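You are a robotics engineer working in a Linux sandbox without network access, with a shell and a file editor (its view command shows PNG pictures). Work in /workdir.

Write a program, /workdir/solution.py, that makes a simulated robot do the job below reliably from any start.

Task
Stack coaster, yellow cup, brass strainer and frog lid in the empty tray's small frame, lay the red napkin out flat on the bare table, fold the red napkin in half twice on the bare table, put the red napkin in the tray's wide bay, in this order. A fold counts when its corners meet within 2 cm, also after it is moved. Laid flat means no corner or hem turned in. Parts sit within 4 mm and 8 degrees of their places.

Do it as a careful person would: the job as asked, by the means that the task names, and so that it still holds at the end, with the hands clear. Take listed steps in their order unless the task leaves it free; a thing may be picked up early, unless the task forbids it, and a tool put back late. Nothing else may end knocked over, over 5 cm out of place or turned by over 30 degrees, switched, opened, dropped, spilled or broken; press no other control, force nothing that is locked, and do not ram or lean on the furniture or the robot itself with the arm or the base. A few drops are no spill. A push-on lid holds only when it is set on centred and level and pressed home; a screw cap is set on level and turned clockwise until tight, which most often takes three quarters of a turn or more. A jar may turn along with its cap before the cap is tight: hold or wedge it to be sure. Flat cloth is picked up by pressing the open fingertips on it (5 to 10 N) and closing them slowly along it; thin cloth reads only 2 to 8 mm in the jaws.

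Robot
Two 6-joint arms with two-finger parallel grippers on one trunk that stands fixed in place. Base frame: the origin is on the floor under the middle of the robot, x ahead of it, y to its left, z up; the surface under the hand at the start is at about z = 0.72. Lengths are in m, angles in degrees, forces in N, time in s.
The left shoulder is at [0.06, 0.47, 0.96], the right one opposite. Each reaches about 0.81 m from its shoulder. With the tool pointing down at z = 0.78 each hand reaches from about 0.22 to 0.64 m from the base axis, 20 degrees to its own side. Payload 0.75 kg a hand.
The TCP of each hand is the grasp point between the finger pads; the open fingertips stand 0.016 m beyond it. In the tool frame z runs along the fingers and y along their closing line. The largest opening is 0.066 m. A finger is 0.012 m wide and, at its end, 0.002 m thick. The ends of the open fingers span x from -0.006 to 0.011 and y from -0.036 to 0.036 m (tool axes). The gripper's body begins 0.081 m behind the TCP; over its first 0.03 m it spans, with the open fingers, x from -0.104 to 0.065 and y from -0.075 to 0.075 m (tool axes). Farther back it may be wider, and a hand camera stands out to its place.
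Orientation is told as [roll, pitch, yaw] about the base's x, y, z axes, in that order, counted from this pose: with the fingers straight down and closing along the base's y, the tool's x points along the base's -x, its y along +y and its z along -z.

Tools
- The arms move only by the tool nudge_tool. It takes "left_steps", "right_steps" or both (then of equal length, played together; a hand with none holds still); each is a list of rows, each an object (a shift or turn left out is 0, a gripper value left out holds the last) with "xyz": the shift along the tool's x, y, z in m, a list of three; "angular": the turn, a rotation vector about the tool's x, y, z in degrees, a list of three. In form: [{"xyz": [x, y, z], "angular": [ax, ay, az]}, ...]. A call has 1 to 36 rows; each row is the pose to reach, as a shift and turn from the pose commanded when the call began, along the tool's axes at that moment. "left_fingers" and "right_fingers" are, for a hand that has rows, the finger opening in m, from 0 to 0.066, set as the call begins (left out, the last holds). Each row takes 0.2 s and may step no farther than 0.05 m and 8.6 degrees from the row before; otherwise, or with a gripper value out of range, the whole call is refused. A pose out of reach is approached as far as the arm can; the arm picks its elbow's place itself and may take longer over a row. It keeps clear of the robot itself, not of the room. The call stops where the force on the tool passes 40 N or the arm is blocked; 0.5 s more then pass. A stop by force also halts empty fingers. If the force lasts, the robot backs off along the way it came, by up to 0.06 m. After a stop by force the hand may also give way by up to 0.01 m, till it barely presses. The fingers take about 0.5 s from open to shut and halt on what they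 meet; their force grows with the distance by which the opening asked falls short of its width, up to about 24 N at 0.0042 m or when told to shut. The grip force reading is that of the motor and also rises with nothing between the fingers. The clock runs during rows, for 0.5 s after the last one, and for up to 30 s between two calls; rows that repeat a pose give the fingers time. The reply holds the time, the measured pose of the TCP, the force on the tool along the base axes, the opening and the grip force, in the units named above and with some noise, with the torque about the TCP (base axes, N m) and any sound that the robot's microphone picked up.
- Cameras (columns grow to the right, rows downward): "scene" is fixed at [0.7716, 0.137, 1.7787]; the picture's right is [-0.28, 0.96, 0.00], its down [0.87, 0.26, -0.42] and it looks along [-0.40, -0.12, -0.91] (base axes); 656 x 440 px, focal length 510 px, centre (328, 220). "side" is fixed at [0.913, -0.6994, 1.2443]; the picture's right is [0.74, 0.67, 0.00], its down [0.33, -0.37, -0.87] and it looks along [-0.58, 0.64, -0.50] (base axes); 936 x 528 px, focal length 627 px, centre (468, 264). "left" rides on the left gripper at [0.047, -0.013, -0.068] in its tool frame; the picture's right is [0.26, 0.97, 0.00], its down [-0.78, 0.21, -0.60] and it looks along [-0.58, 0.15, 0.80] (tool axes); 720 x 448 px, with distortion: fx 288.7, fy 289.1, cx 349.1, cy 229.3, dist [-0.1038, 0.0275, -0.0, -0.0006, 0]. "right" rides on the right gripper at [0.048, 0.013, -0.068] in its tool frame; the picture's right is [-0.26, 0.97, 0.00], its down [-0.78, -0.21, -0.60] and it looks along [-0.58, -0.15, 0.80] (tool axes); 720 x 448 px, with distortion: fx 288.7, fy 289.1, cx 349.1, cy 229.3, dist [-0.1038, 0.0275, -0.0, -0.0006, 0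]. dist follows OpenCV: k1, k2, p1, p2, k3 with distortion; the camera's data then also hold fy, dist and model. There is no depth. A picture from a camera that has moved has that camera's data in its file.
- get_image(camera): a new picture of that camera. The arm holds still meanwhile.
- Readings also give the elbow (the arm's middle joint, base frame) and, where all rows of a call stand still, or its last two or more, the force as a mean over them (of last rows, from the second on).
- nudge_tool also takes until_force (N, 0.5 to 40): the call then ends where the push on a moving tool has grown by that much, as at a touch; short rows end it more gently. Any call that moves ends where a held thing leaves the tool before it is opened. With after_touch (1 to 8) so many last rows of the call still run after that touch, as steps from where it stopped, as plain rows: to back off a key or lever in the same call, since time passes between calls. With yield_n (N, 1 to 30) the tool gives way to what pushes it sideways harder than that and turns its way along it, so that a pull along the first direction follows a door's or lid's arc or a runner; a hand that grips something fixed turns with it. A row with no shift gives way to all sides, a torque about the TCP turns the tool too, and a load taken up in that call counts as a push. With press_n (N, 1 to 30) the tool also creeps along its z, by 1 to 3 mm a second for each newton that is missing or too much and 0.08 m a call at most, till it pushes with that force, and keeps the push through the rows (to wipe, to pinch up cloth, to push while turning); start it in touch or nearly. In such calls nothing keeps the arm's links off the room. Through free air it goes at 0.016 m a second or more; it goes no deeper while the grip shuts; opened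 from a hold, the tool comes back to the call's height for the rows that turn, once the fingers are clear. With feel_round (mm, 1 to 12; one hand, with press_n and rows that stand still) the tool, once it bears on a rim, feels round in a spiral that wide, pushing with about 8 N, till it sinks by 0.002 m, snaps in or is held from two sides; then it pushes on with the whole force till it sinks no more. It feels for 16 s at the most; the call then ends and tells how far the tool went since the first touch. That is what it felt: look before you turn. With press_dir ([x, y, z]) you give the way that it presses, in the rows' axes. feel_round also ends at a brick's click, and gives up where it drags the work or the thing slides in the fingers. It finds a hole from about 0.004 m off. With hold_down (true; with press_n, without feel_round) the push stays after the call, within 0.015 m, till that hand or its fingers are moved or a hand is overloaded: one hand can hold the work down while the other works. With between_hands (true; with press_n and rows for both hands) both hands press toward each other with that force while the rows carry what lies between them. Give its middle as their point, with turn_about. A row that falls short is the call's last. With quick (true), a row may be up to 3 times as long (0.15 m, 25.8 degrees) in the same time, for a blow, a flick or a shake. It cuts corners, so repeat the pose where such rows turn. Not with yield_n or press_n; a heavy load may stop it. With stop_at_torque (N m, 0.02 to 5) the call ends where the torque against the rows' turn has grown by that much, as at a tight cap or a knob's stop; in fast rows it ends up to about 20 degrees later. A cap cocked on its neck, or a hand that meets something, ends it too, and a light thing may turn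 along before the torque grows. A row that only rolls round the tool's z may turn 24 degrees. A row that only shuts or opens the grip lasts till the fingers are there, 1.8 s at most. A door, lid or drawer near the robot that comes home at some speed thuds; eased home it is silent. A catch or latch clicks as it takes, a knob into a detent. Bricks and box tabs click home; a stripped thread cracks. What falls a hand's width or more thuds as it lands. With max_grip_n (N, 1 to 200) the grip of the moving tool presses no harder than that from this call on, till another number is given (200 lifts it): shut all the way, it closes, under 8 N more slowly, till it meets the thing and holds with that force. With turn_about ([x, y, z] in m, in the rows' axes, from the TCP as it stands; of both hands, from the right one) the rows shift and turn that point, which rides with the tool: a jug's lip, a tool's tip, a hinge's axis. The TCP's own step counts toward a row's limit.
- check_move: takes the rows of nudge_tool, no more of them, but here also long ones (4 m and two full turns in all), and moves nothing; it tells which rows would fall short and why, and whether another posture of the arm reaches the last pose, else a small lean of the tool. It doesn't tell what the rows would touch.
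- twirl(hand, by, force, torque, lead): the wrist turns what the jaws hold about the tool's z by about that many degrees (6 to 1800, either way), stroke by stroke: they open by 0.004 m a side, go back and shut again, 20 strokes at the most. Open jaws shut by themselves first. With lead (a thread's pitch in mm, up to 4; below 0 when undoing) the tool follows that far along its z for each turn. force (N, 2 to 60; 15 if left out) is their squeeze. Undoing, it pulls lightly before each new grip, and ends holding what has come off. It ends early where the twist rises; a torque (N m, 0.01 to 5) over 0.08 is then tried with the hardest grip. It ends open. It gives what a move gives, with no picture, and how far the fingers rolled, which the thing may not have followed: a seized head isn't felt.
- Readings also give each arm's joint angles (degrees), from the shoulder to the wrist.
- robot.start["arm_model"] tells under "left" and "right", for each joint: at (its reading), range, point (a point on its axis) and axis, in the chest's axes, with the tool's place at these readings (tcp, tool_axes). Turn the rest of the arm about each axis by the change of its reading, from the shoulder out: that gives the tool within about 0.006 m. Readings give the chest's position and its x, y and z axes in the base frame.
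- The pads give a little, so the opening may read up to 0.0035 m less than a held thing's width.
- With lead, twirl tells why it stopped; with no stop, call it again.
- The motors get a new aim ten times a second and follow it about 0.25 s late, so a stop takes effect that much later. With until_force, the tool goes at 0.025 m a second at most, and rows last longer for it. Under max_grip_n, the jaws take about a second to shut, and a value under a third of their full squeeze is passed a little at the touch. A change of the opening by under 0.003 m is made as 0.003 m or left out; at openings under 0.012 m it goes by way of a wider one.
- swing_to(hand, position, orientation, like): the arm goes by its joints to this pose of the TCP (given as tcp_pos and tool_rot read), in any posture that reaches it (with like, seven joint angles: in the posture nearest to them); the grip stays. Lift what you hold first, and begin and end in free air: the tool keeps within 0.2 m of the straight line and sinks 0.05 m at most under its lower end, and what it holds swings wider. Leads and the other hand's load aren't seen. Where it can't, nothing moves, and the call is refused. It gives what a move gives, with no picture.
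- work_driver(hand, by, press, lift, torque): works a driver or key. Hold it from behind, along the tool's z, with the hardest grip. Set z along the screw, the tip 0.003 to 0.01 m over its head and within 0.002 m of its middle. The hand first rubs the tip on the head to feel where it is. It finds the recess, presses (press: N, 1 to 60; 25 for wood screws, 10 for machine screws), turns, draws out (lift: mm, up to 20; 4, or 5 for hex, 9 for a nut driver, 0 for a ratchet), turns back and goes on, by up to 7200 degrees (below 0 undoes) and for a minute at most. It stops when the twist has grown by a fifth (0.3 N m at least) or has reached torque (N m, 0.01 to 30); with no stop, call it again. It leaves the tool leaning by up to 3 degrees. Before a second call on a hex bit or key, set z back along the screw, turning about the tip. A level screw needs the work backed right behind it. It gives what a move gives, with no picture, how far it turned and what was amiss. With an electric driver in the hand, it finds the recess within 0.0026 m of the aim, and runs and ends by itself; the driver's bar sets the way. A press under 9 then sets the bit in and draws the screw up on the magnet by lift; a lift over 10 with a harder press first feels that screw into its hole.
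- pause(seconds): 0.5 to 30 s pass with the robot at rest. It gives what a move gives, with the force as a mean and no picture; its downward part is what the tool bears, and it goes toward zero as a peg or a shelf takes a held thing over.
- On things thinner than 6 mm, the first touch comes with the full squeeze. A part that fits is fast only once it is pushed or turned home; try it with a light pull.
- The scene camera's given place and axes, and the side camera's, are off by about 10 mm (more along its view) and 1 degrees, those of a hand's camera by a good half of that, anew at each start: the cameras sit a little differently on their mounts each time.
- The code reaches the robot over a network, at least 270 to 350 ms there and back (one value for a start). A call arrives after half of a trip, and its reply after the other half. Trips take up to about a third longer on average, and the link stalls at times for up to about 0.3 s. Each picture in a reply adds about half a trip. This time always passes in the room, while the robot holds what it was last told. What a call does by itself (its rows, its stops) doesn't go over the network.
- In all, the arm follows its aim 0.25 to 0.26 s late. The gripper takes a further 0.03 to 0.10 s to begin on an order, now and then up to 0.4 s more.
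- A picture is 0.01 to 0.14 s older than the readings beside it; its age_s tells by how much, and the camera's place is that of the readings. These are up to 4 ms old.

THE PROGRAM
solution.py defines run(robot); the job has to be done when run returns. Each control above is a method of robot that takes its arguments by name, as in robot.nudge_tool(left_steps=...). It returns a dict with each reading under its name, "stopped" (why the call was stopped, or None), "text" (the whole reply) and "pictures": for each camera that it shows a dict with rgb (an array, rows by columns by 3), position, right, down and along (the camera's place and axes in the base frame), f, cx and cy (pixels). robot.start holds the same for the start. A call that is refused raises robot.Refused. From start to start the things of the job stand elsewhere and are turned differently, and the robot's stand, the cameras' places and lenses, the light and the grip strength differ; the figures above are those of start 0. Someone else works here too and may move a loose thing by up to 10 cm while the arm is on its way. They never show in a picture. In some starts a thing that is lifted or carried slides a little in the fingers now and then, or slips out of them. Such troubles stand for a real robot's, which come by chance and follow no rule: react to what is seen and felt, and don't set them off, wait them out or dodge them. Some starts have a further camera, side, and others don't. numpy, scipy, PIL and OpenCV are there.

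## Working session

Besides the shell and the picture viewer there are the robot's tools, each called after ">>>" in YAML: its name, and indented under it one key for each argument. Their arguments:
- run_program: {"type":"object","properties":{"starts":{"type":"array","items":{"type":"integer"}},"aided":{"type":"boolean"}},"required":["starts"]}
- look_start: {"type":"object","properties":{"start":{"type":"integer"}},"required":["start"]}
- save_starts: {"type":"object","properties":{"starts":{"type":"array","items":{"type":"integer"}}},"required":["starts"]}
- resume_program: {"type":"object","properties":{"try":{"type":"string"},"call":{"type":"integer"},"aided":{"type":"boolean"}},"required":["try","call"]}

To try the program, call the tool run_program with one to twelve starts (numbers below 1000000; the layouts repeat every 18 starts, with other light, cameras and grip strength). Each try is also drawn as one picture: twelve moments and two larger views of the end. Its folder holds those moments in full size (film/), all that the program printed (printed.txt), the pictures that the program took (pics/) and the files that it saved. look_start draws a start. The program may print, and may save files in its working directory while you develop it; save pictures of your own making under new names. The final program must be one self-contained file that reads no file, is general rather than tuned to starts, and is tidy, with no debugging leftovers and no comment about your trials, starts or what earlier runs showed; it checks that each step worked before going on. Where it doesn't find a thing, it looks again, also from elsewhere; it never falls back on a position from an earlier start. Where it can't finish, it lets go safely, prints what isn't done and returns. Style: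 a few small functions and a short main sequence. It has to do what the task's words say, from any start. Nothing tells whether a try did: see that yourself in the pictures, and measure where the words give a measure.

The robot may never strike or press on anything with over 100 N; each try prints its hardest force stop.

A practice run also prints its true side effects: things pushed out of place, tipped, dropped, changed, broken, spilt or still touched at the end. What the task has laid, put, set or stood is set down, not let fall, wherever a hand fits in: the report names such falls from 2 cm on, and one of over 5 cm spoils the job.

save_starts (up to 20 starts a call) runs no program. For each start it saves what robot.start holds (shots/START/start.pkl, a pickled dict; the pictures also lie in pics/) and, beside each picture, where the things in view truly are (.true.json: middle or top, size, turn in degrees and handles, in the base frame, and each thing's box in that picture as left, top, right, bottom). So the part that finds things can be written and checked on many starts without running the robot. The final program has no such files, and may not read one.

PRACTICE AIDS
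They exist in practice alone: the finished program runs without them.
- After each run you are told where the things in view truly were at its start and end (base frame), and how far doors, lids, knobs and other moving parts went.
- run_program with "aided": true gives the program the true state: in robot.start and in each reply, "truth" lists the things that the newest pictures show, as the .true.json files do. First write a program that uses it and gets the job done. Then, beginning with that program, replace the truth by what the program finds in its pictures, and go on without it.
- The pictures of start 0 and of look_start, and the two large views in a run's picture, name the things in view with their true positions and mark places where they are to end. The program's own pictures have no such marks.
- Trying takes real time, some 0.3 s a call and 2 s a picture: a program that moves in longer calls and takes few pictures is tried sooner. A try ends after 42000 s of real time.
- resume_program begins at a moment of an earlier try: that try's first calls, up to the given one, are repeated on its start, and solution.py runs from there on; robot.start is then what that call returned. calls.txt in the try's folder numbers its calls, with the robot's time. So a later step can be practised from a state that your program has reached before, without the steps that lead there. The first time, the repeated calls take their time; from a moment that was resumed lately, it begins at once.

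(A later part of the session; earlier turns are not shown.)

View /workdir/tmp/v.png

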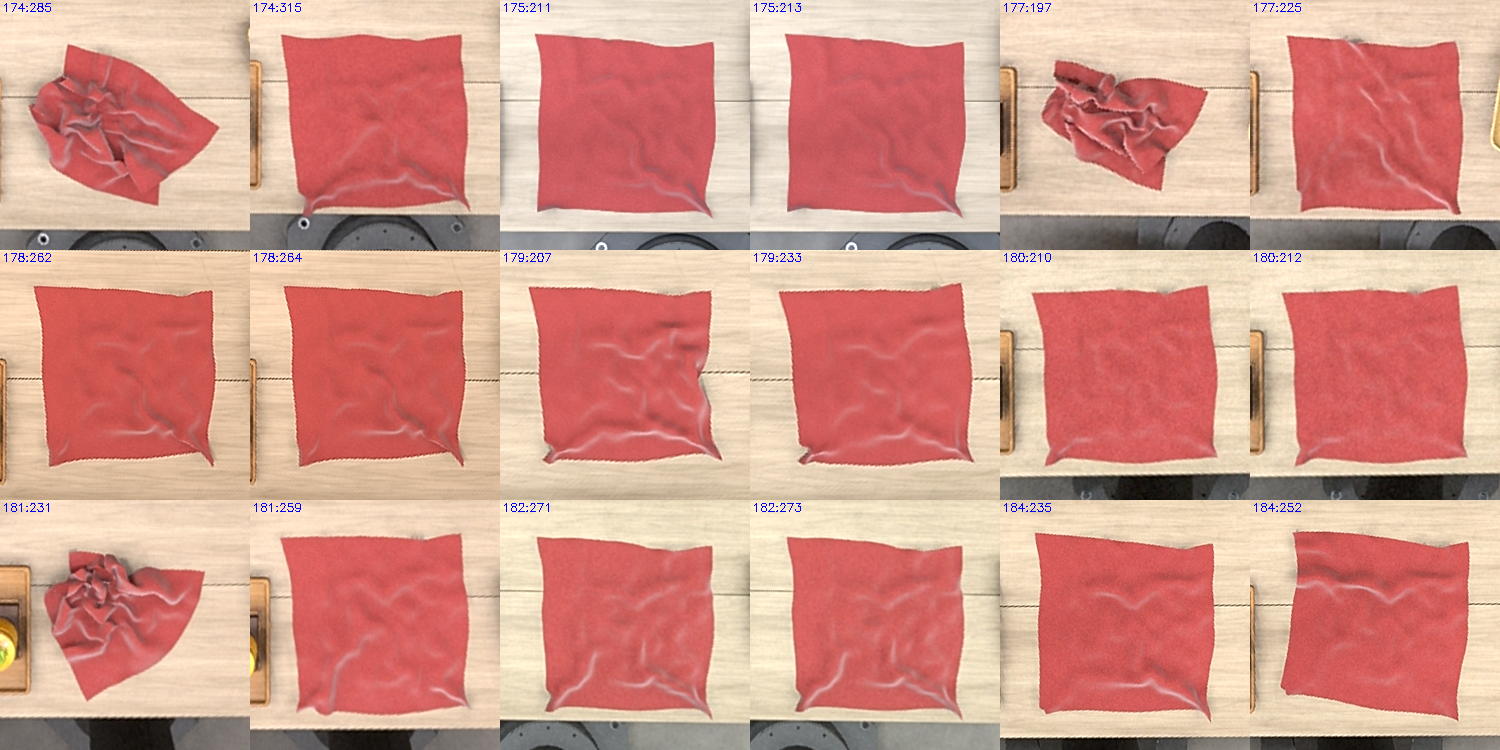

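```bash
cd /workdir; cat src/f_cloth.py src/g_lay.py
```

```text
# ---------------------------------------------------------------- seeing and gripping the napkin

SIDE = 0.268                 # length of a hem as it lies
HOLD = 0.121                 # half the distance between two hands that hold a hem by its corners
SWEEP = 0.057                # finger opening with which a corner is swept up
CREEP = 0.0035               # how far pressed fingertips slide away from the shoulder

Corner = namedtuple("Corner", "tip inward angle")


class Outline:
    """The napkin's outline in a square area of a picture, taken to lie at a height over the table."""

    def __init__(self, view, middle, half, height=0.003):
        cell = max(0.0007, half / 280)
        points = grid(middle[:2] - half, middle[:2] + half, cell, height)
        tints, seen = view.from_above(points)
        red = ndimage.binary_opening(seen & (tints[..., 0] - tints[..., 1] > (.2 if isinstance(view.mount, Arm) else .4)))
        hidden = cv2.morphologyEx(red.astype(np.uint8), cv2.MORPH_CLOSE, np.ones((61, 61))) * ~seen
        rims = cv2.findContours(red | hidden, cv2.RETR_EXTERNAL, cv2.CHAIN_APPROX_NONE)[0]
        rim = max(rims, key=cv2.contourArea, default=np.zeros((1, 1, 2), np.int32))
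        column, row = rim[:, 0].T
        run = np.r_[0, np.cumsum(norm(np.diff(points[row, column], axis=0)))]
        even = np.searchsorted(run, np.arange(0, run[-1] + 1e-6, 0.001)).clip(0, len(run) - 1)
        self.rim = points[row, column][even]
        self.real = ndimage.binary_erosion(seen, iterations=4)[row, column][even]
        self.area = cv2.contourArea(rim) * cell ** 2
        self.middle = points[cv2.fillPoly(np.zeros(red.shape, np.uint8), [rim], 1) > 0].mean(0)

    def tips(self, span=22, widest=125):
        """Its corners anticlockwise, as judged over span mm of the rim."""
        back, ahead = (unit(np.roll(self.rim, step, 0) - self.rim) for step in (span, -span))
        sharp = np.where(np.cross(ahead, back)[:, 2] > 0, dot(back, ahead), -1) + 1e-9 * np.arange(len(back))
        peaks = (sharp == ndimage.maximum_filter1d(sharp, 2 * span, mode="wrap")) & (sharp > np.cos(np.radians(widest)))
        found = []
        for index in np.flatnonzero(peaks & ndimage.minimum_filter1d(self.real, span, mode="wrap")):
            near, inward = np.take(self.rim, index + np.arange(-6, 7), 0, mode="wrap"), back[index] + ahead[index]
            found.append(Corner(near[np.argmin(near @ inward)], heading(inward), np.degrees(np.arccos(sharp[index]))))
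        return found

    def tip_near(self, point, within, **options):
        """The corner that is nearest to a point, or None."""
        near = [corner for corner in self.tips(**options) if norm((corner.tip - point)[:2]) < within]
        return min(near, key=lambda corner: norm((corner.tip - point)[:2]), default=None)

    def farthest(self, corner, way):
        """The point of the rim near a corner that lies farthest along a way; None if that is out of sight."""
        near = norm((self.rim - corner)[:, :2]) < .045
        index = np.argmax(self.rim @ way + near)
        return self.rim[index] if near[index] and self.real[index] else None

    def squared(self, corner, ways):
        """Where the two outermost edges near a corner would meet, given the ways out across them; None if hidden."""
        tip = self.farthest(corner, ways.sum(0))
        if tip is None:
            return None
        beyond = (self.rim[self.real & (norm(self.rim - tip) < .03)] - tip) @ ways.T
        return at_height(tip + beyond.max(0) @ ways, 0)

    def fills(self, length, width, slack):
        """Whether it is about a rectangle of this size."""
        size = sorted(cv2.minAreaRect(self.rim[:, :2].astype(np.float32))[1])
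        return np.allclose(size, [width, length], atol=slack) and self.area > (.92 - 6 * slack) * size[0] * size[1]

    def corners(self):
        """Its outermost points near left, near right, far right and far left."""
        yaw = wrap(cv2.minAreaRect(self.rim[:, :2].astype(np.float32))[2], 90)
        return np.array([self.rim[np.argmax(self.rim @ toward(yaw + 135 + 90 * k))] for k in range(4)])


def overview(rig, height=0.003):
    """The napkin's outline in the scene picture."""
    return Outline(look_over(rig), np.array([rig.room.edge + .2, TRAY.place[1] - .3]), 0.5, height)


def pinch_pose(tip, inward, bite, yaw, lean):
    """The fingertips on the table either side of a corner, reaching in from its tip as far as the bite."""
    pose = hand_pose([0, 0, 0], yaw, lean)
    end = apply(pose, np.outer(np.linspace(-.006, .011, 18), [1, 0, 0]))
    low = end[:, 2].min()
    return shifted(pose, at_height(tip + toward(inward) * (bite - max(end[end[:, 2] < low + .003] @ toward(inward))), -low))


def stances(rig, arm, tip, inward):
    """What the hand's easiest pinches of a corner cost, and their poses."""
    options = np.array(list(product(range(-30, 31, 5), range(-20, 51, 5))))
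    bite = P.get('bl', .025) if arm is rig.left else P.get('br', .021)
    poses = np.array([pinch_pose(tip, inward, bite, inward + turn_, lean) for turn_, lean in options])
    over = rig.room.arm_strain(arm, poses, SWEEP)[1].max(1)
    brink = poses[:, 0, 3] - np.abs(poses[:, 0, 1]) * SWEEP / 2 < rig.room.edge
    costs = np.abs(options - [0, P.get('cl', 10) if arm is rig.left else 10]) @ [2, 1] + 3000 * np.maximum(over + .003, 0) + NO_WAY * (brink | (over > .005))
    best = np.argsort(costs)[:50]
    return costs[best], poses[best]


def corner_grips(rig, corners):
    """Both hands' poses for pinching a corner each, clear of each other; None if there are none."""
    options = {arm: stances(rig, arm, *corners[arm][:2]) for arm in rig.arms}
    picks = dict(zip(rig.arms, np.indices((50, 50)).reshape(2, -1)))
    poses = {arm: options[arm][1][pick] for arm, pick in picks.items()}
    costs = sum(options[arm][0][pick] for arm, pick in picks.items())
    costs += 2e4 * rig.room.strain(poses, dict.fromkeys(poses, SWEEP), ()).max(1)
    return {arm: poses[arm][costs.argmin()] for arm in poses} if costs.min() < NO_WAY else None


def cheapest(rig, arm, options, width):
    """Of these poses, each with a cost, the best one that the arm can take."""
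    over = rig.room.arm_strain(arm, np.array([pose for _, pose in options]), width)[1].max(1)
    return options[np.argmin([cost for cost, _ in options] + 1e4 * np.maximum(over + .008, 0))][1]


def has_cloth(*arms):
    return all(.0006 < arm.width < .012 for arm in arms)


def close_ups(rig, corners, grips):
    """Looks at a corner with each hand, and returns where they truly are; None if one is not there."""
    rig.travel({arm: aimed(at_height(corners[arm].tip, 0), heading(grip[:3, 1]) - 90, -5, .08) for arm, grip in grips.items()},
               over=.1, grip=SWEEP)
    found = {arm: Outline(rig.look(arm), tip, .07).tip_near(tip, .03, widest=140) for arm, (tip, *_) in corners.items()}
    return {arm: corners[arm]._replace(tip=found[arm].tip) for arm in found} if all(found.values()) else None


def sweep(rig, goals):
    """Sets the open fingertips on the table and shuts them on the cloth between them."""
    aims = {arm: shifted(goal, toward(heading(arm.shoulder - goal[:3, 3])) * CREEP) for arm, goal in goals.items()}
    rig.steer(lifted(aims, .03), give=(0.003, 10, 10, 5), grip=SWEEP, max_grip_n=200)
    rig.lower(aims, hover=.014, within=.002)
    for arm in goals:
        rig.press(arm, 6, 3)
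        arm.floor = np.clip(arm.tip[2] - goals[arm][2, 3] + .001, -.005, .002)
        DBG('pressed', arm, goals[arm])
        for force in (6, 4, 3):
            if arm.width > .012:
                rig.press(arm, force, 2, grip=0)
    return has_cloth(*goals)


def pinch_corners(rig, corners):
    """Takes a corner of a single layer in each hand."""
    grips = corner_grips(rig, corners)
    corners = grips and close_ups(rig, corners, grips)
    grips = corners and corner_grips(rig, corners)
    return grips and sweep(rig, grips)


def edge_pose(point, yaw, lean):
    """A hand with the lowest part of its fingertips on a point."""
    return hand_pose(point, yaw, lean) @ frame(position=[-.0025 - .0085 * np.clip(lean / 8, -1, 1), 0, 0])


def touch(rig, arm, point, width, force):
    """Presses the fingertips on the cloth."""
    goal = {arm: cheapest(rig, arm, [(lean, edge_pose(at_height(point, .004), heading(point - arm.shoulder), lean))
                                     for lean in range(0, 46, 5)], width)}
    rig.travel(lifted(goal, .03), over=.09, grip=width)
    rig.move(goal, speed=0.04, free=False)
    rig.press(arm, force, 3)


def tow(rig, point, by, width=.04):
    """Draws the fingertips along the table, and the cloth with them unless it is held."""
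    arm = min(rig.arms, key=lambda arm: norm(point + by / 2 - arm.shoulder) + (arm.tip[2] < TABLE + .015))
    touch(rig, arm, point, width, 3)
    rig.steer({arm: shifted(arm.pose, by + unit(by) * .01)}, give=LEVEL, speed=0.05, **arm.pressing(3))
    rig.steer(lifted(now([arm]), .05), give=FREE)


def let_go(rig, arms, width=0.045):
    """Opens and lifts those of the hands that are not wide open."""
    if arms := [arm for arm in arms if arm.width < .063]:
        rig.stay(arms, grip=width)
        rig.steer(lifted(now(arms), .05), give=FREE, speed=0.08)




# ---------------------------------------------------------------- laying the napkin out

def lane(room, x, half):
    """The lowest and highest y along which a thing of this half width can be drawn over bare table toward x."""
    free = [y for y in np.arange(DISH.place[1], TRAY.place[1], .005)
            if room.bare([at_height([x + ahead, y], 0) for ahead in np.arange(0, SIDE, .02)], 0.005)]
    if len(free) * .005 < SIDE:
        raise Trouble("there is no room on the table for the napkin")
    half = min(half, (free[-1] - free[0]) / 2)
    return free[0] + half, free[-1] - half


def lay_site(room):
    """Where the middle of the flat napkin's near hem is to lie."""
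    x = max(room.edge + .03, .29)
    return at_height([x, np.clip(0, *lane(room, x, SIDE / 2 + .05))], 0)


def take_wad(rig, arm, wad, yaw):
    """Pinches a wad of the heaped napkin lightly, at about this heading."""
    goal = cheapest(rig, arm, [(abs(turn_) + lean, hand_pose(wad, yaw + turn_, lean))
                               for turn_ in range(-70, 71, 10) for lean in range(0, 41, 5)], .06)
    rig.travel({arm: shifted(goal, UP * .07)}, grip=.06, max_grip_n=12)
    if rig.room.top_near(wad, 0) > TABLE and not still_there(DISH, rig.look(arm)):
        return False
    rig.lower({arm: goal}, hover=.035, within=.002)
    rig.press(arm, 6, 3)
    rig.press(arm, 6, 1, grip=0)
    return arm.width > .002


def draw_out(rig, heap, site):
    """Draws the heap low out of the dish and round a bend, hand after hand, so that two corners trail flat."""
    yaw = DISH.yaw + 90
    wad = at_height(heap + toward(yaw - 10) * .043, .075)
    bend = at_height([site[0] + .075, min(TRAY.place[1] - .225, DISH.place[1] + .39)], .065)
    way = [(wad, yaw), *zip(np.linspace(wad + toward(yaw) * P.get('knee', .13), bend - [0, .04, 0], 6), np.linspace(yaw, 88, 6)),
           (bend + [.025, -.01, 0], 70), (bend + [.095, 0, -.015], 50)]
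    for arm, about in ((rig.right, 0), (rig.left, -180)):
        part = list(takewhile(lambda station: norm((station[0] - arm.shoulder)[:2]) < .7, way))
        if len(part) < 2 or not take_wad(rig, arm, at_height(part[0][0], .008), part[0][1] + about):
            return
        twist, way = heading(arm.pose[:3, 1]) - 90 - part[0][1], way[len(part) - 1:]
        part.append((at_height(part[-1][0], .015), part[-1][1]))
        rig.steer(*[{arm: hand_pose(tip, yaw + twist, 10)} for tip, yaw in part], speed=0.1, free=False)
        let_go(rig, [arm])
        park(rig)


def lies_flat(room, outline):
    """Whether the napkin lies square to the robot on the bare table, stretched out and with four sharp corners."""
    corners = outline.corners()
    sides, diagonals = (norm(corners - np.roll(corners, step, 0)) for step in (1, 2))
    return (sides.min() > .235 and diagonals.min() > .338 and outline.area > .064 and room.bare(corners, 0)
            and abs(heading(corners[2:].sum(0) - corners[:2].sum(0))) < 12
            and all(outline.tip_near(corner, .008, span=16, widest=145) for corner in corners))


def handy(rig, arm, tip, inward, margin=.012, cost=110):
    """Whether a hand can pinch a corner there."""
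    return rig.room.bare([tip], margin) and stances(rig, arm, tip, inward)[0][0] < cost


def fetch(rig, arm, tip, inward):
    """Draws a corner into the reach of the hand that is to pinch it."""
    shifts = [toward(way) * by for way in range(0, 360, 30) for by in (.04, .08, .12, .16, .2)]
    for shift in sorted(shifts, key=lambda shift: norm(tip + shift - arm.shoulder) + 2 * norm(shift)):
        if handy(rig, arm, tip + shift, inward, .02, 90):
            return tow(rig, tip + toward(inward) * .035, shift)


def best_pair(rig, outline, tried, drawn):
    """A corner for each hand: best both ends of a straight hem, and not at places that have been tried.

    If the napkin has just been drawn out, the hem that trailed is the one without twists.
    """
    def cost(pair):
        chord = pair[1].tip - pair[0].tip
        first, last = (np.argmin(norm(outline.rim - corner.tip)) for corner in pair)
        rim = np.roll(outline.rim, -first, 0)[:(last - first) % len(outline.rim) + 1]
        bulge, askew = np.abs(np.cross(rim - rim[0], unit(chord))).max(), wrap(heading(chord) + 90)
        return (bulge + max(.19 - norm(chord), 0) + np.interp(askew, [-180, -105, 0, 105, 180], [.3, 0, 0, .005, .3])
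                + sum(max(angle - 98, 0) / 600 - .02 * handy(rig, arm, tip, inward) for arm, (tip, inward, angle) in zip(rig.arms, pair))
                + drawn * abs(askew - 60) / 500
                + sum(.03 for tips in tried if norm(tips - [corner.tip for corner in pair]).max() < .045))

    pairs = [pair for pair in permutations(outline.tips(widest=140), 2) if norm(pair[0].tip - pair[1].tip) > .12]
    if not pairs:
        raise Trouble("cannot see two corners of the napkin")
    return min(pairs, key=cost)


def spread(rig, site, half):
    """Lifts the napkin by the two held corners, twice half apart, and lays it down from its far hem to the site."""
    def hem(ahead, height, lean=10):
        return {arm: hand_pose(site + [ahead, half * side, height + arm.floor], -45 * side, lean)
                for arm, side in zip(rig.arms, (1, -1))}

    far = min(.345, .675 - site[0])
    rig.steer(lifted(now(rig.arms), .04), speed=0.08)
    rig.steer(hem(.08, .15), hem(.2, .31, 35), hem(far, .30, 55), give=(0.003, 15, 20, 15), free=False)
    rig.steer(hem(far - .005, .245, 55), hem(.205, .21, 35), hem(.125, .16, 20), hem(.055, .08), hem(.012, .025),
              give=(0.002, 15, 20, 15), speed=0.1, free=False)
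    rig.steer(hem(.002, .006), speed=0.06, free=False)


def trails_curled(rig, site):
    """Whether the napkin lies open beyond the hands, but with a far corner turned in."""
    outline = Outline(rig.look(), site + [SIDE / 2, 0, 0], .22)
    far = [outline.tip_near(site + [.25, side * SIDE / 2, 0], .04, span=16, widest=115) for side in (1, -1)]
    return any(far) and not all(far)


def lay_by(rig, pair, site):
    """Lays the napkin out by two corners. False if it did not come to that."""
    corners = dict(zip(rig.arms, pair))
    DBG('hem', corners)
    for arm, (tip, inward, _) in corners.items():
        if not handy(rig, arm, tip, inward):
            fetch(rig, arm, tip, inward)
            return False
    if not pinch_corners(rig, corners):
        return False
    sharp = all(corner.angle < 105 for corner in pair)
    spread(rig, site, HOLD if sharp else np.clip(norm(pair[0].tip - pair[1].tip) / 2, .085, HOLD))
    if sharp and has_cloth(*rig.arms) and trails_curled(rig, site):
        spread(rig, site, HOLD)
    if P.get('back'):
        rig.steer({rig.left: shifted(tilted(rig.left.pose, 135, P['back']), -UP * .003)}, speed=0.06, free=False)
    DBG('release', rig.left)
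    return True


def lay_out(rig):
    """Lays the napkin out flat on the bare table."""
    tried, drawn = [], False
    for attempt in range(P.get('lay', 14)):
        outline, site = overview(rig), lay_site(rig.room)
        if lies_flat(rig.room, outline):
            return
        with suppress(Trouble):
            if norm((outline.middle - DISH.place)[:2]) < .15:
                drawn = True
                draw_out(rig, overview(rig, .02).middle, site)
            else:
                pair = best_pair(rig, outline, tried, drawn)
                tried.append(np.array([corner.tip for corner in pair]))
                drawn &= not lay_by(rig, pair, site)
        let_go(rig, rig.arms)
    raise Trouble("the napkin does not lie flat")
```

```bash
cd /workdir; cat src/h_fold.py src/h_turn.py src/i_main.py
```

```text
# ---------------------------------------------------------------- the first fold
# The hands pinch both ends of the napkin's middle line and lift it by them. Then they draw it toward the robot
# and down, so that the two hanging halves come to lie on each other.
P = {}

RIDGE = (0.001, 20, 6, 3)    # how readily hands yield that hold this line
HEMS = ([0, 3], [1, 2])      # near and far corner of the left and the right hem
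PINCH, PRESS = 0.033, 8      # finger opening and force with which the pinch begins
# Stations of the draw: distance from its end, height, and tilt of the hands.
DRAW = [(.215, .15, 10), (.21, .128, 10), (.16, .105, 12), (.11, .083, 17), (.055, .055, 25), (0, .02, 35)]


def radial(arm, point, line):
    """The heading along a line that points away from the arm's shoulder."""
    outward = heading(point - arm.shoulder)
    return outward + wrap(line - outward, 180)


def hem_axes(corners, hem):
    """The directions along a hem, and out of the cloth there."""
    near, far = corners[hem]
    along = unit(far - near)
    return along, np.cross(along, UP) * np.sign(np.cross(along, UP) @ (near - corners.mean(0)))


def hem_ends(outlines, corners, hem):
    """Both ends of a hem, each in the outline for its corner; None where hidden."""
    along, out = hem_axes(corners, hem)
    return [outlines[k].farthest(corners[k], way * along + .3 * out) for k, way in zip(hem, (-1, 1))]


def corner_outlines(rig, corners):
    """The napkin's outline at each corner, as the hand on that side sees it from above."""
    outlines, line = {}, heading(corners[0] - corners[1])
    for pair in zip(*HEMS):
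        rig.travel({arm: aimed(at_height(corners[k], 0), radial(arm, corners.mean(0), line), 0, .09)
                    for arm, k in zip(rig.arms, pair)}, over=.07, grip=.06)
        for arm, k in zip(rig.arms, pair):
            outlines[k] = Outline(rig.look(arm), .6 * corners[k] + .4 * corners.mean(0), .14)
    return outlines


def hem_middle(whole, outlines, corners, hem):
    """The point that is to be pinched, or None if the hem is not where it was."""
    (along, out), ends = hem_axes(corners, hem), hem_ends(outlines, corners, hem)
    if any(end is None for end in ends):
        return None
    middle = (np.mean(ends, 0) - along * .004 + ends[1] - along * .137) / 2
    rim = np.vstack([whole.rim] + [outlines[k].rim[outlines[k].real] for k in hem]) - middle
    rim = rim[(np.abs(rim @ along) < .03) & (np.abs(rim @ out) < .035)]
    return at_height(middle + out * (np.median(rim @ out) - .012), .002) if len(rim) > 30 else None


def line_grips(rig, points):
    """Both hands' poses on two points: in reach, clear of each other and leaning inward a little."""
    leans, line = np.arange(-50, 51, 5), heading(points[0] - points[1])
    picks = np.indices((len(leans), len(leans))).reshape(2, -1)
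    poses = {arm: np.array([edge_pose(point, radial(arm, np.mean(points, 0), line), lean) for lean in leans])[pick]
             for arm, point, pick in zip(rig.arms, points, picks)}
    strain = rig.room.strain(poses, {arm: PINCH + .008 for arm in rig.arms}, rig.arms).max(1)
    best = np.argmin(((leans[picks] - 15) ** 2).sum(0) / 1e6 + strain)
    DBG('grips', leans[picks[:, best]], strain[best], points)
    return {arm: poses[arm][best] for arm in poses} if strain[best] < Room.MARGIN else None


def bear_down(rig, shifts, grip=None):
    """Presses the hands on the table while their fingertips swing along it, about the point where the arm gives."""
    swings = {arm: np.r_[shift[:2], 0, np.cross(shift, UP) / .28] for arm, shift in shifts.items()}
    down = -unit(sum(arm.pose[2, :3] for arm in shifts))
    rig.send({arm: [arm.row(nudged(arm.sent, swing * share)) for share in (.5, 1, 1)] for arm, swing in swings.items()},
             grip, {"press_n": PRESS, "press_dir": down.tolist()})


def land(rig, arm, goal):
    """Presses the open fingertips on the cloth, again and again until they are centred on the goal."""
    aim, inward = goal, unit((arm.shoulder - goal[:3, 3]) * [1, 1, 0])
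    for attempt in range(4):
        for height in (.05, .03)[not attempt:]:
            rig.move(lifted({arm: aim}, height))
        rig.move({arm: aim}, speed=0.04, free=False)
        bear_down(rig, {arm: inward * .0056})
        miss = (arm.tip - goal[:3, 3]) * [1, 1, 0]
        DBG('land', arm, goal)
        if abs(miss @ goal[:3, 1]) < .0015 and norm(miss) < .004:
            break
        aim = shifted(aim, -miss)


def iron(rig, arm, goal):
    """Presses flat the pleat that an earlier pinch has left."""
    for width in (.026, .004):
        rig.move(lifted({arm: goal}, .025), grip=width)
        rig.move({arm: goal}, speed=0.04, free=False)
        rig.press(arm, 10, 3)
        rig.move(lifted({arm: goal}, .04))
    rig.move(lifted({arm: goal}, .04), grip=PINCH)


def pinch_line(rig, goals, pleated):
    """Shuts both hands on the cloth at once, so that one ridge rises between them."""
    rig.travel(lifted(goals, .04), over=.06, give=RIDGE, grip=PINCH, max_grip_n=200)
    for arm in pleated:
        iron(rig, arm, goals[arm])
    DBG('before', goals, PINCH)
    for arm in sorted(goals, key=lambda arm: goals[arm][0, 3]):
        land(rig, arm, goals[arm])
    DBG('stage', goals, PINCH)
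    for width in (PINCH - .008, PINCH - .016):
        bear_down(rig, {arm: (goals[arm][:3, 3] - arm.tip) * .8 for arm in goals}, width)
        DBG('stage', goals, PINCH)
    rig.stay(rig.arms, grip=0)


def uneven(rig, before, goals):
    """The hands that hold no cloth, or have not drawn it in alike from both sides."""
    corners, view, arms = before.corners(), rig.look(), []
    after = [Outline(view, corner, .07) for corner in corners]
    for arm, hem in zip(rig.arms, HEMS):
        along, drift = hem_axes(corners, hem)[0], arm.tip - goals[arm][:3, 3]
        ends = zip(hem_ends([before] * 4, corners, hem), hem_ends(after, corners, hem), (1, -1))
        near, far = (.012 if old is None or new is None else way * ((new - old - drift) @ along + .002) for old, new, way in ends)
        DBG('drawn', arm, [near, far])
        even = .003 < near < .023 and .004 < far < .032 and -.02 < near - far < .011
        arms += [] if even and has_cloth(arm) else [arm]
    return arms


def pinch_middle(rig):
    """Pinches the napkin's middle line, anew while the pinch is uneven. Returns the line's length, or None."""
    pleated = []
    for attempt in range(3):
        outline = overview(rig)
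        corners = outline.corners()
        outlines = corner_outlines(rig, corners)
        points = [hem_middle(outline, outlines, corners, hem) for hem in HEMS]
        if goals := all(point is not None for point in points) and line_grips(rig, points):
            pinch_line(rig, goals, pleated)
            pleated = uneven(rig, outline, goals)
            if not pleated or (attempt == 2 and has_cloth(*rig.arms)):
                return norm(points[0] - points[1])
            bear_down(rig, {arm: 0 * UP for arm in rig.arms}, PINCH)
            let_go(rig, rig.arms, PINCH)
    return None


def carried(held, place, yaw, tilt):
    """The hands that hold a line, moved so that it lies at a place across a heading, and tilted toward that."""
    left, right = (pose[:3, 3] for pose in held.values())
    motion = level(place, yaw) @ np.linalg.inv(level(at_height((left + right) / 2, 0), heading(left - right) - 90))
    return {arm: tilted(motion @ pose, yaw, tilt) for arm, pose in held.items()}


def draw_stations(held, end):
    return [carried(held, end + [ahead, 0, height], 0, tilt) for ahead, height, tilt in DRAW]


def draw_ends(rig):
    """Points where the draw can end, each with a cost: best with a gap to the dish, and in reach of the left hand."""
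    x = max(rig.room.edge + .016, .305)
    low, high = lane(rig.room, x, SIDE / 2 + .012)
    ends = [at_height([x + ahead, aside], 0)
            for aside in np.linspace(max(low, -.1), max(min(high, .12), low), 13) for ahead in (0, .012, .025)]
    return [(abs(end[1] - max(.045, low + .07)) + abs(end[0] - .33) + 4 * max(norm((end - rig.left.shoulder)[:2]) - .55, 0), end)
            for end in ends]


def easiest_end(rig, held):
    """The end of the draw for which the hands have to turn aside least."""
    def cost(option):
        stations = fill(draw_stations(held, option[1]), 0.04, 12)
        eased, strain = rig.ease(stations, RIDGE)
        twist = max(norm(gap(planned[arm], poses[arm])[1][::2]) for planned, poses in zip(stations, eased) for arm in held)
        return option[0] + 15 * strain + .2 * twist

    return min(draw_ends(rig), key=cost)[1]


def draw_down(rig, slack):
    """Lifts the pinched line, pulls it taut, draws the napkin down toward the robot and lets go."""
    line = rig.left.tip - rig.right.tip
    held = {arm: shifted(arm.pose, unit(line) * slack * side / 2) for arm, side in zip(rig.arms, (1, -1))}
    (ahead, height, tilt), yaw, end = DRAW[0], wrap(heading(line) - 90), easiest_end(rig, held)
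    first, last = at_height(rig.right.tip + line / 2, height), end + [ahead, 0, height]
    rig.steer(lifted(held, .03), give=RIDGE, speed=0.08)
    rig.steer(lifted(held, height - .005), give=RIDGE, speed=0.08)
    rig.steer(*[carried(held, first + (last - first) * share ** 2, yaw * (1 - share), tilt * share)
                for share in (.25, .5, .75, 1)], give=RIDGE, speed=0.1)
    DBG('hang')
    rig.steer(*draw_stations(held, end)[1:], give=RIDGE, speed=0.06)
    DBG('down', end)
    rig.stay(rig.arms, grip=.025)
    rig.steer({arm: shifted(arm.pose, [-.012, 0, .03]) for arm in rig.arms}, speed=0.05)
    rig.steer(lifted(now(rig.arms), .05), give=FREE)


def fold_once(rig):
    """Folds the flat napkin in half. True if it then lies as a neat strip."""
    length = pinch_middle(rig)
    if not length:
        return False
    draw_down(rig, np.clip(P.get('taut', .266) - length, .01, .03))
    return overview(rig).fills(.283, .143, .018)


# ---------------------------------------------------------------- the second fold, and stowing
# One hand lifts an end of the folded napkin a little by its crease. The other one passes a finger under the raised
# hem and along it to the open corner. So it takes all layers there by their faces, flat and in line.

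# Stations of that finger: shares of its depth and of the hem, height and share of its roll; and height of the crease.
SLIDE = [(-.9, 1, .03, 1, .05), (-.3, 1, .014, 1, .05), (.95, 1, .004, 1, .05), (1, .45, .003, .5, .048), (1, 0, .003, 0, .025)]


class End:
    """The right (side 1) or left end of the folded napkin. Its axes run into the cloth, to the crease and up."""

    def __init__(self, corner, yaw, side, opposite=None):
        self.corner, self.yaw, self.side, self.opposite = at_height(corner, 0), yaw, side, opposite
        self.axes = np.array([toward(yaw), toward(yaw + 90 * side), UP])

    def at(self, *offset):
        return self.corner + np.array(offset) @ self.axes

    def sight(self, view):
        """Puts the open corner where a picture shows it. False if it does not."""
        corner = Outline(view, self.corner, .08, .006).squared(self.corner, -self.axes[:2])
        DBG('sight', self, corner)
        self.corner = self.corner if corner is None else corner
        return corner is not None

    def crease_hand(self, tip, share):
        """The hand that holds the crease, after a share of the turn."""
        return tilted(hand_pose(tip, self.yaw + 190 + 135 * share), self.yaw - 125, 32)

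    def corner_hand(self, tip, tilt, lean, roll=0):
        """The hand that holds the open corner, tilted into the cloth, leaning and rolled away from the crease."""
        return tilted(hand_pose(tip, self.yaw - (90 + roll) * self.side, lean), self.yaw, tilt)


def standing(pose, width, point):
    """The tilted hand, opened to a width, with the middle of its lower fingertip just over a point."""
    edge = apply(pose, [[x, -np.sign(pose[2, 1]) * (width / 2 + .002), 0] for x in (-.006, .011)])
    return shifted(pose, point - np.r_[edge.mean(0)[:2], edge[:, 2].min()])


def pinch_crease(rig, arm, end, guess, along):
    """Pins the layers near the crease's end with one fingertip, and rolls the crease up against it with the other."""
    width, tilt = P.get('w', .036), P.get('tilt', 7)
    rig.travel({arm: aimed(guess, end.yaw + 180, 20, .09)}, grip=width, max_grip_n=200)
    crease = Outline(rig.look(arm), guess, .07, .006).squared(guess, end.axes[:2] * [[-1], [1]])
    if crease is None:
        return False
    DBG('crease', end, crease)
    goal = cheapest(rig, arm, [(abs(lean - 20), standing(tilted(hand_pose(crease, end.yaw + 180, lean), end.yaw - 90 * end.side, tilt),
                                                         width, crease + [along, .012, .002] @ end.axes))
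                               for lean in range(5, 51, 5)], width)
    rig.steer({arm: shifted(goal, UP * .03)})
    rig.lower({arm: goal}, hover=.012, within=.003)
    for grip in (width, .026, .016, 0):
        rig.press(arm, P.get('fm', 5), 3, grip=grip)
        DBG('closing', arm)
    DBG('pinched', end, arm)
    return has_cloth(arm)


def ear_length(view):
    """How far the cloth reaches up the lower finger of the open hand."""
    backs, across = np.meshgrid(np.arange(0, .05, .001), -np.sign(view.hand[2, 1]) * np.arange(.018, .04, .001))
    tints = view.from_above(apply(view.hand, np.dstack([0 * backs - .012, across, -backs])))[0]
    return .007 + .65 * backs[tints[..., 0] - tints[..., 1] > .2].max(initial=0)


def take_corner(rig, arm, lifter, end, bite):
    """Raises the pinched crease, slides a finger in under it and on to the open corner, and shuts the hand there."""
    def raised(height):
        return {lifter: shifted(pinch, [0, -height ** 2 / .22, height] @ end.axes)}

    def slide(tilt, lean, back, roll):
        run = (lifter.tip - end.corner) @ end.axes[1] - bite
        return [{arm: standing(end.corner_hand(end.corner, tilt, lean - back * rolled, roll * rolled), OPEN,
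                               end.at(into * bite, bite - .005 + run * share, height))} | raised(crease)
                for into, share, height, rolled, crease in SLIDE]

    pinch = tilted(lifter.pose, end.yaw - 90 * end.side, max(30 - np.degrees(abs(lifter.pose[2, 1])), 0))
    rig.steer(raised(.03), raised(.05), speed=0.05)
    if not (end.sight(rig.look(arm)) and has_cloth(lifter)):
        rig.steer(raised(.015), speed=0.05)
        return False
    way = min((slide(*angles) for angles in product((57, 53, 49, 45), (10, -5), (0, 12, 24), (0, 15, 30))),
              key=lambda way: max(rig.strain(way), .002))
    for part in (way[:2], way[2:3], way[3:]):
        rig.steer(*part, give=(.001, 5, 10, 10), speed=0.05)
        DBG('slide', end, arm)
    finger = arm.pose[:3, 1] * -np.sign(arm.pose[2, 1]) * arm.width / 2
    end.bite, end.span = end.axes @ (arm.tip + finger - end.corner), (pinch[:3, 3] - arm.tip) @ end.axes[1]
    end.ear = ear_length(rig.look(arm))
    rig.steer({arm: shifted(arm.pose, .6 * finger)}, give=FREE, grip=0, speed=0.03)
    return has_cloth(arm, lifter)


def slip_off(rig, arm):
    """Opens the hand a little and draws it back along its fingers."""
    rig.stay([arm], grip=.024)
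    rig.steer({arm: arm.pose @ frame(position=-UP * .05)}, give=FREE, speed=0.06)


def take_end(rig, side, along, bite, thickness):
    """Takes an end of the folded napkin in both hands, anew while layers are missing. Returns the end, or None."""
    lifter, taker = rig.arms[::side]
    for least in (thickness, 0, 0):
        corners = overview(rig).corners()
        crease, corner, opposite = corners[[1, 2, 3] if side > 0 else [0, 3, 2]]
        end = End(corner, heading(side * np.array([1, -1, -1, 1]) @ corners), side, opposite)
        DBG('end', end)
        rig.travel({taker: end.corner_hand(end.at(-.03, -.01, .085), 30, 0)}, grip=OPEN, max_grip_n=200)
        taken = pinch_crease(rig, lifter, end, crease, along) and take_corner(rig, taker, lifter, end, bite)
        DBG('taken', end, taken)
        if taken and taker.width > least:
            return end
        for arm in (taker, lifter):
            slip_off(rig, arm)
    return None


def turn_over(rig, end):
    """Draws the strip along by its held end, turns that over like a page and lays it on the other end.

    How high the end is lifted sets the length of the upper half. If that is short, it drags the lower corner along.
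    """
    def hands(angle, radius):
        ray, share = [-np.cos(np.radians(angle)), 0, np.sin(np.radians(angle))] @ far.axes, angle / 180
        tip = far.at(-SIDE / 2, end.bite[1] - P.get('out', .003) * share, .004) + ray * radius
        return {rig.left: far.crease_hand(tip + far.axes[1] * (end.span - .002 - .002 * share) + ray * (end.ear - .008) * share, share),
                rig.right: far.corner_hand(tip, 60 - 50 * share, 10)}

    def swing(*stations):
        rig.steer(*[hands(*station) for station in stations], give=(.002, 15, 20, 15), speed=0.06)
        view, lower, before = rig.look(rig.right), End(far.corner, -90, -1), far.corner
        view.clear[:, :int(view.project(rig.right.tip)[0]) + 10] = 0
        lower.sight(view)
        far.corner = lower.corner
        DBG('far', far)
        return far.corner[1] - before[1]

    x, y, _ = end.opposite
    clear = DISH.place[1] + .085 * np.abs(toward(DISH.yaw)).sum()
    far, lift, reach = End([x, min(max(clear + SIDE / 2 + .01, (x - .42) / 2), y)], 90, 1), SIDE / 2 - end.ear - P.get('lift', .013), SIDE / 2 - end.ear - P.get('reach', .011)
    first = hands(25, .09)
    ahead = far.axes[0] * max(rig.right.tip[1] - first[rig.right][1, 3] - .02, 0)
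    rig.steer({arm: shifted(first[arm], ahead) for arm in rig.arms}, give=(.002, 15, 20, 15), speed=0.06, free=False)
    swing((25, .09), (60, .08))
    for attempt in range(3):
        swing((90, lift), (120, lift - .005))
        dragged = swing((145, reach), (165, reach))
        if dragged < .005:
            break
        swing((130, lift - .015))
        lift += dragged / 2
    rig.steer(hands(P.get('last', 174), reach), give=(.002, 15, 20, 15), speed=0.04, free=False)
    DBG('far', far)
    smooth_off(rig, rig.arms, far.axes[0])


def smooth_off(rig, arms, way):
    """Lets go of corners that stand up between the fingers, and wipes them down along a way."""
    rig.stay(arms, grip=P.get('op', .026))
    DBG('off', arms[-1])
    rig.steer({arm: shifted(arm.pose, way * P.get('wipe', .045) + UP * .004) for arm in arms}, give=(.002, 15, 20, 15), speed=0.04)
    DBG('off', arms[-1])
    rig.steer(lifted(now(arms), .07), give=FREE)


def fold_again(rig):
    """Folds the strip in half."""
    end = take_end(rig, 1, P.get('along2', .025), P.get('bite2', .028), 0)
    if not end:
        return False
    turn_over(rig, end)
    return overview(rig).fills(.145, .14, .018)


def fold_napkin(rig):
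    """Lays the napkin out and folds it twice; begins anew if a fold does not come out."""
    for attempt in range(P.get('tries', 3)):
        lay_out(rig)
        if fold_once(rig) and fold_again(rig):
            return
        let_go(rig, rig.arms)
    raise Trouble("the corners do not meet")


# Stations of the hand that lays the folded napkin down: x, y and height from its middle, lean and tilt.
STAND = [(-.005, -.07, .19, 30, 0), (-.005, -.074, .15, 30, 5), (.012, -.055, .122, 20, 15), (.02, -.012, .095, 13, 28),
         (.024, .018, .058, 12, 38), (.032, .028, .03, 12, 40), (.044, .032, .02, 12, 40)]


def make_room(rig):
    """Draws the folded napkin away from the stack, if a hand would not fit between them."""
    corners = overview(rig).corners()
    by = corners[[0, 3], 1].mean() - TRAY.place[1] + .3
    if by > .015:
        tow(rig, corners[1:3].mean(0) + [0, .035, 0], toward(-90) * by)


def stow(rig):
    """Lifts the folded napkin by its open corner, stands it on its fold in the tray's wide bay and lays it down."""
    def hand(place, x, y, height, lean, tilt):
        return {rig.left: place @ tilted(hand_pose([x, y, height], 0, lean), -90, tilt)}

    make_room(rig)
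    end = take_end(rig, -1, P.get('along3', .04), P.get('bite3', .035), P.get('thick', .0024))
    if not end:
        raise Trouble("cannot pick up the folded napkin")
    slip_off(rig, rig.right)
    park(rig, [rig.right])
    here, bay = level(end.at(.07, .07, 0), end.yaw + 90), TRAY.pose @ frame(position=[0, .044, .006])
    rig.steer(*[hand(here, *station) for station in ((.04, .03, .07, 15, 32), (.01, .02, .13, 25, 15), (-.02, .03, .19, 30, 0))], speed=0.08)
    DBG('carry', 'up')
    rig.travel(hand(bay, 0, -.02, .28, 30, 0), over=.29, give=HELD, speed=0.12)
    for way in (STAND[:2], STAND[2:4], STAND[4:]):
        rig.steer(*[hand(bay, *station) for station in way], give=(.002, 15, 20, 15), speed=0.07)
        DBG('carry', 'lay')
    slip_off(rig, rig.left)
    DBG('off', rig.left)
    if not overview(rig).fills(.145, .14, .03):
        raise Trouble("the napkin has come unfolded")


def DBG(*a):
    pass


# ---------------------------------------------------------------- the job

def withdraw(rig):
    """Sets down whatever the hands still hold, and takes them clear."""
    for arm in rig.arms:
        if .0006 < arm.width < .059:
            floor = rig.room.top_near(arm.tip, .03) + .003
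            rig.move({arm: shifted(arm.pose, UP * min(0, floor - arm.tip[2]))}, speed=0.04, free=False, until_force=10)
            rig.stay([arm], grip=OPEN)
            rig.move(lifted(now([arm]), .06), speed=0.06)
    park(rig)


def run(robot):
    rig = Rig(robot)
    steps = {"find the things": survey,
             **{f"stack the {part.name}": partial(stack, part=part) for part in PARTS},
             "lay out and fold the napkin": fold_napkin,
             "put the napkin in the tray": stow}
    try:
        for name in list(steps):
            steps[name](rig)
            del steps[name]
    except Trouble as trouble:
        print(f"Not done: {'; '.join(steps)}. Reason: {trouble}.")
        with suppress(Trouble):
            withdraw(rig)
```

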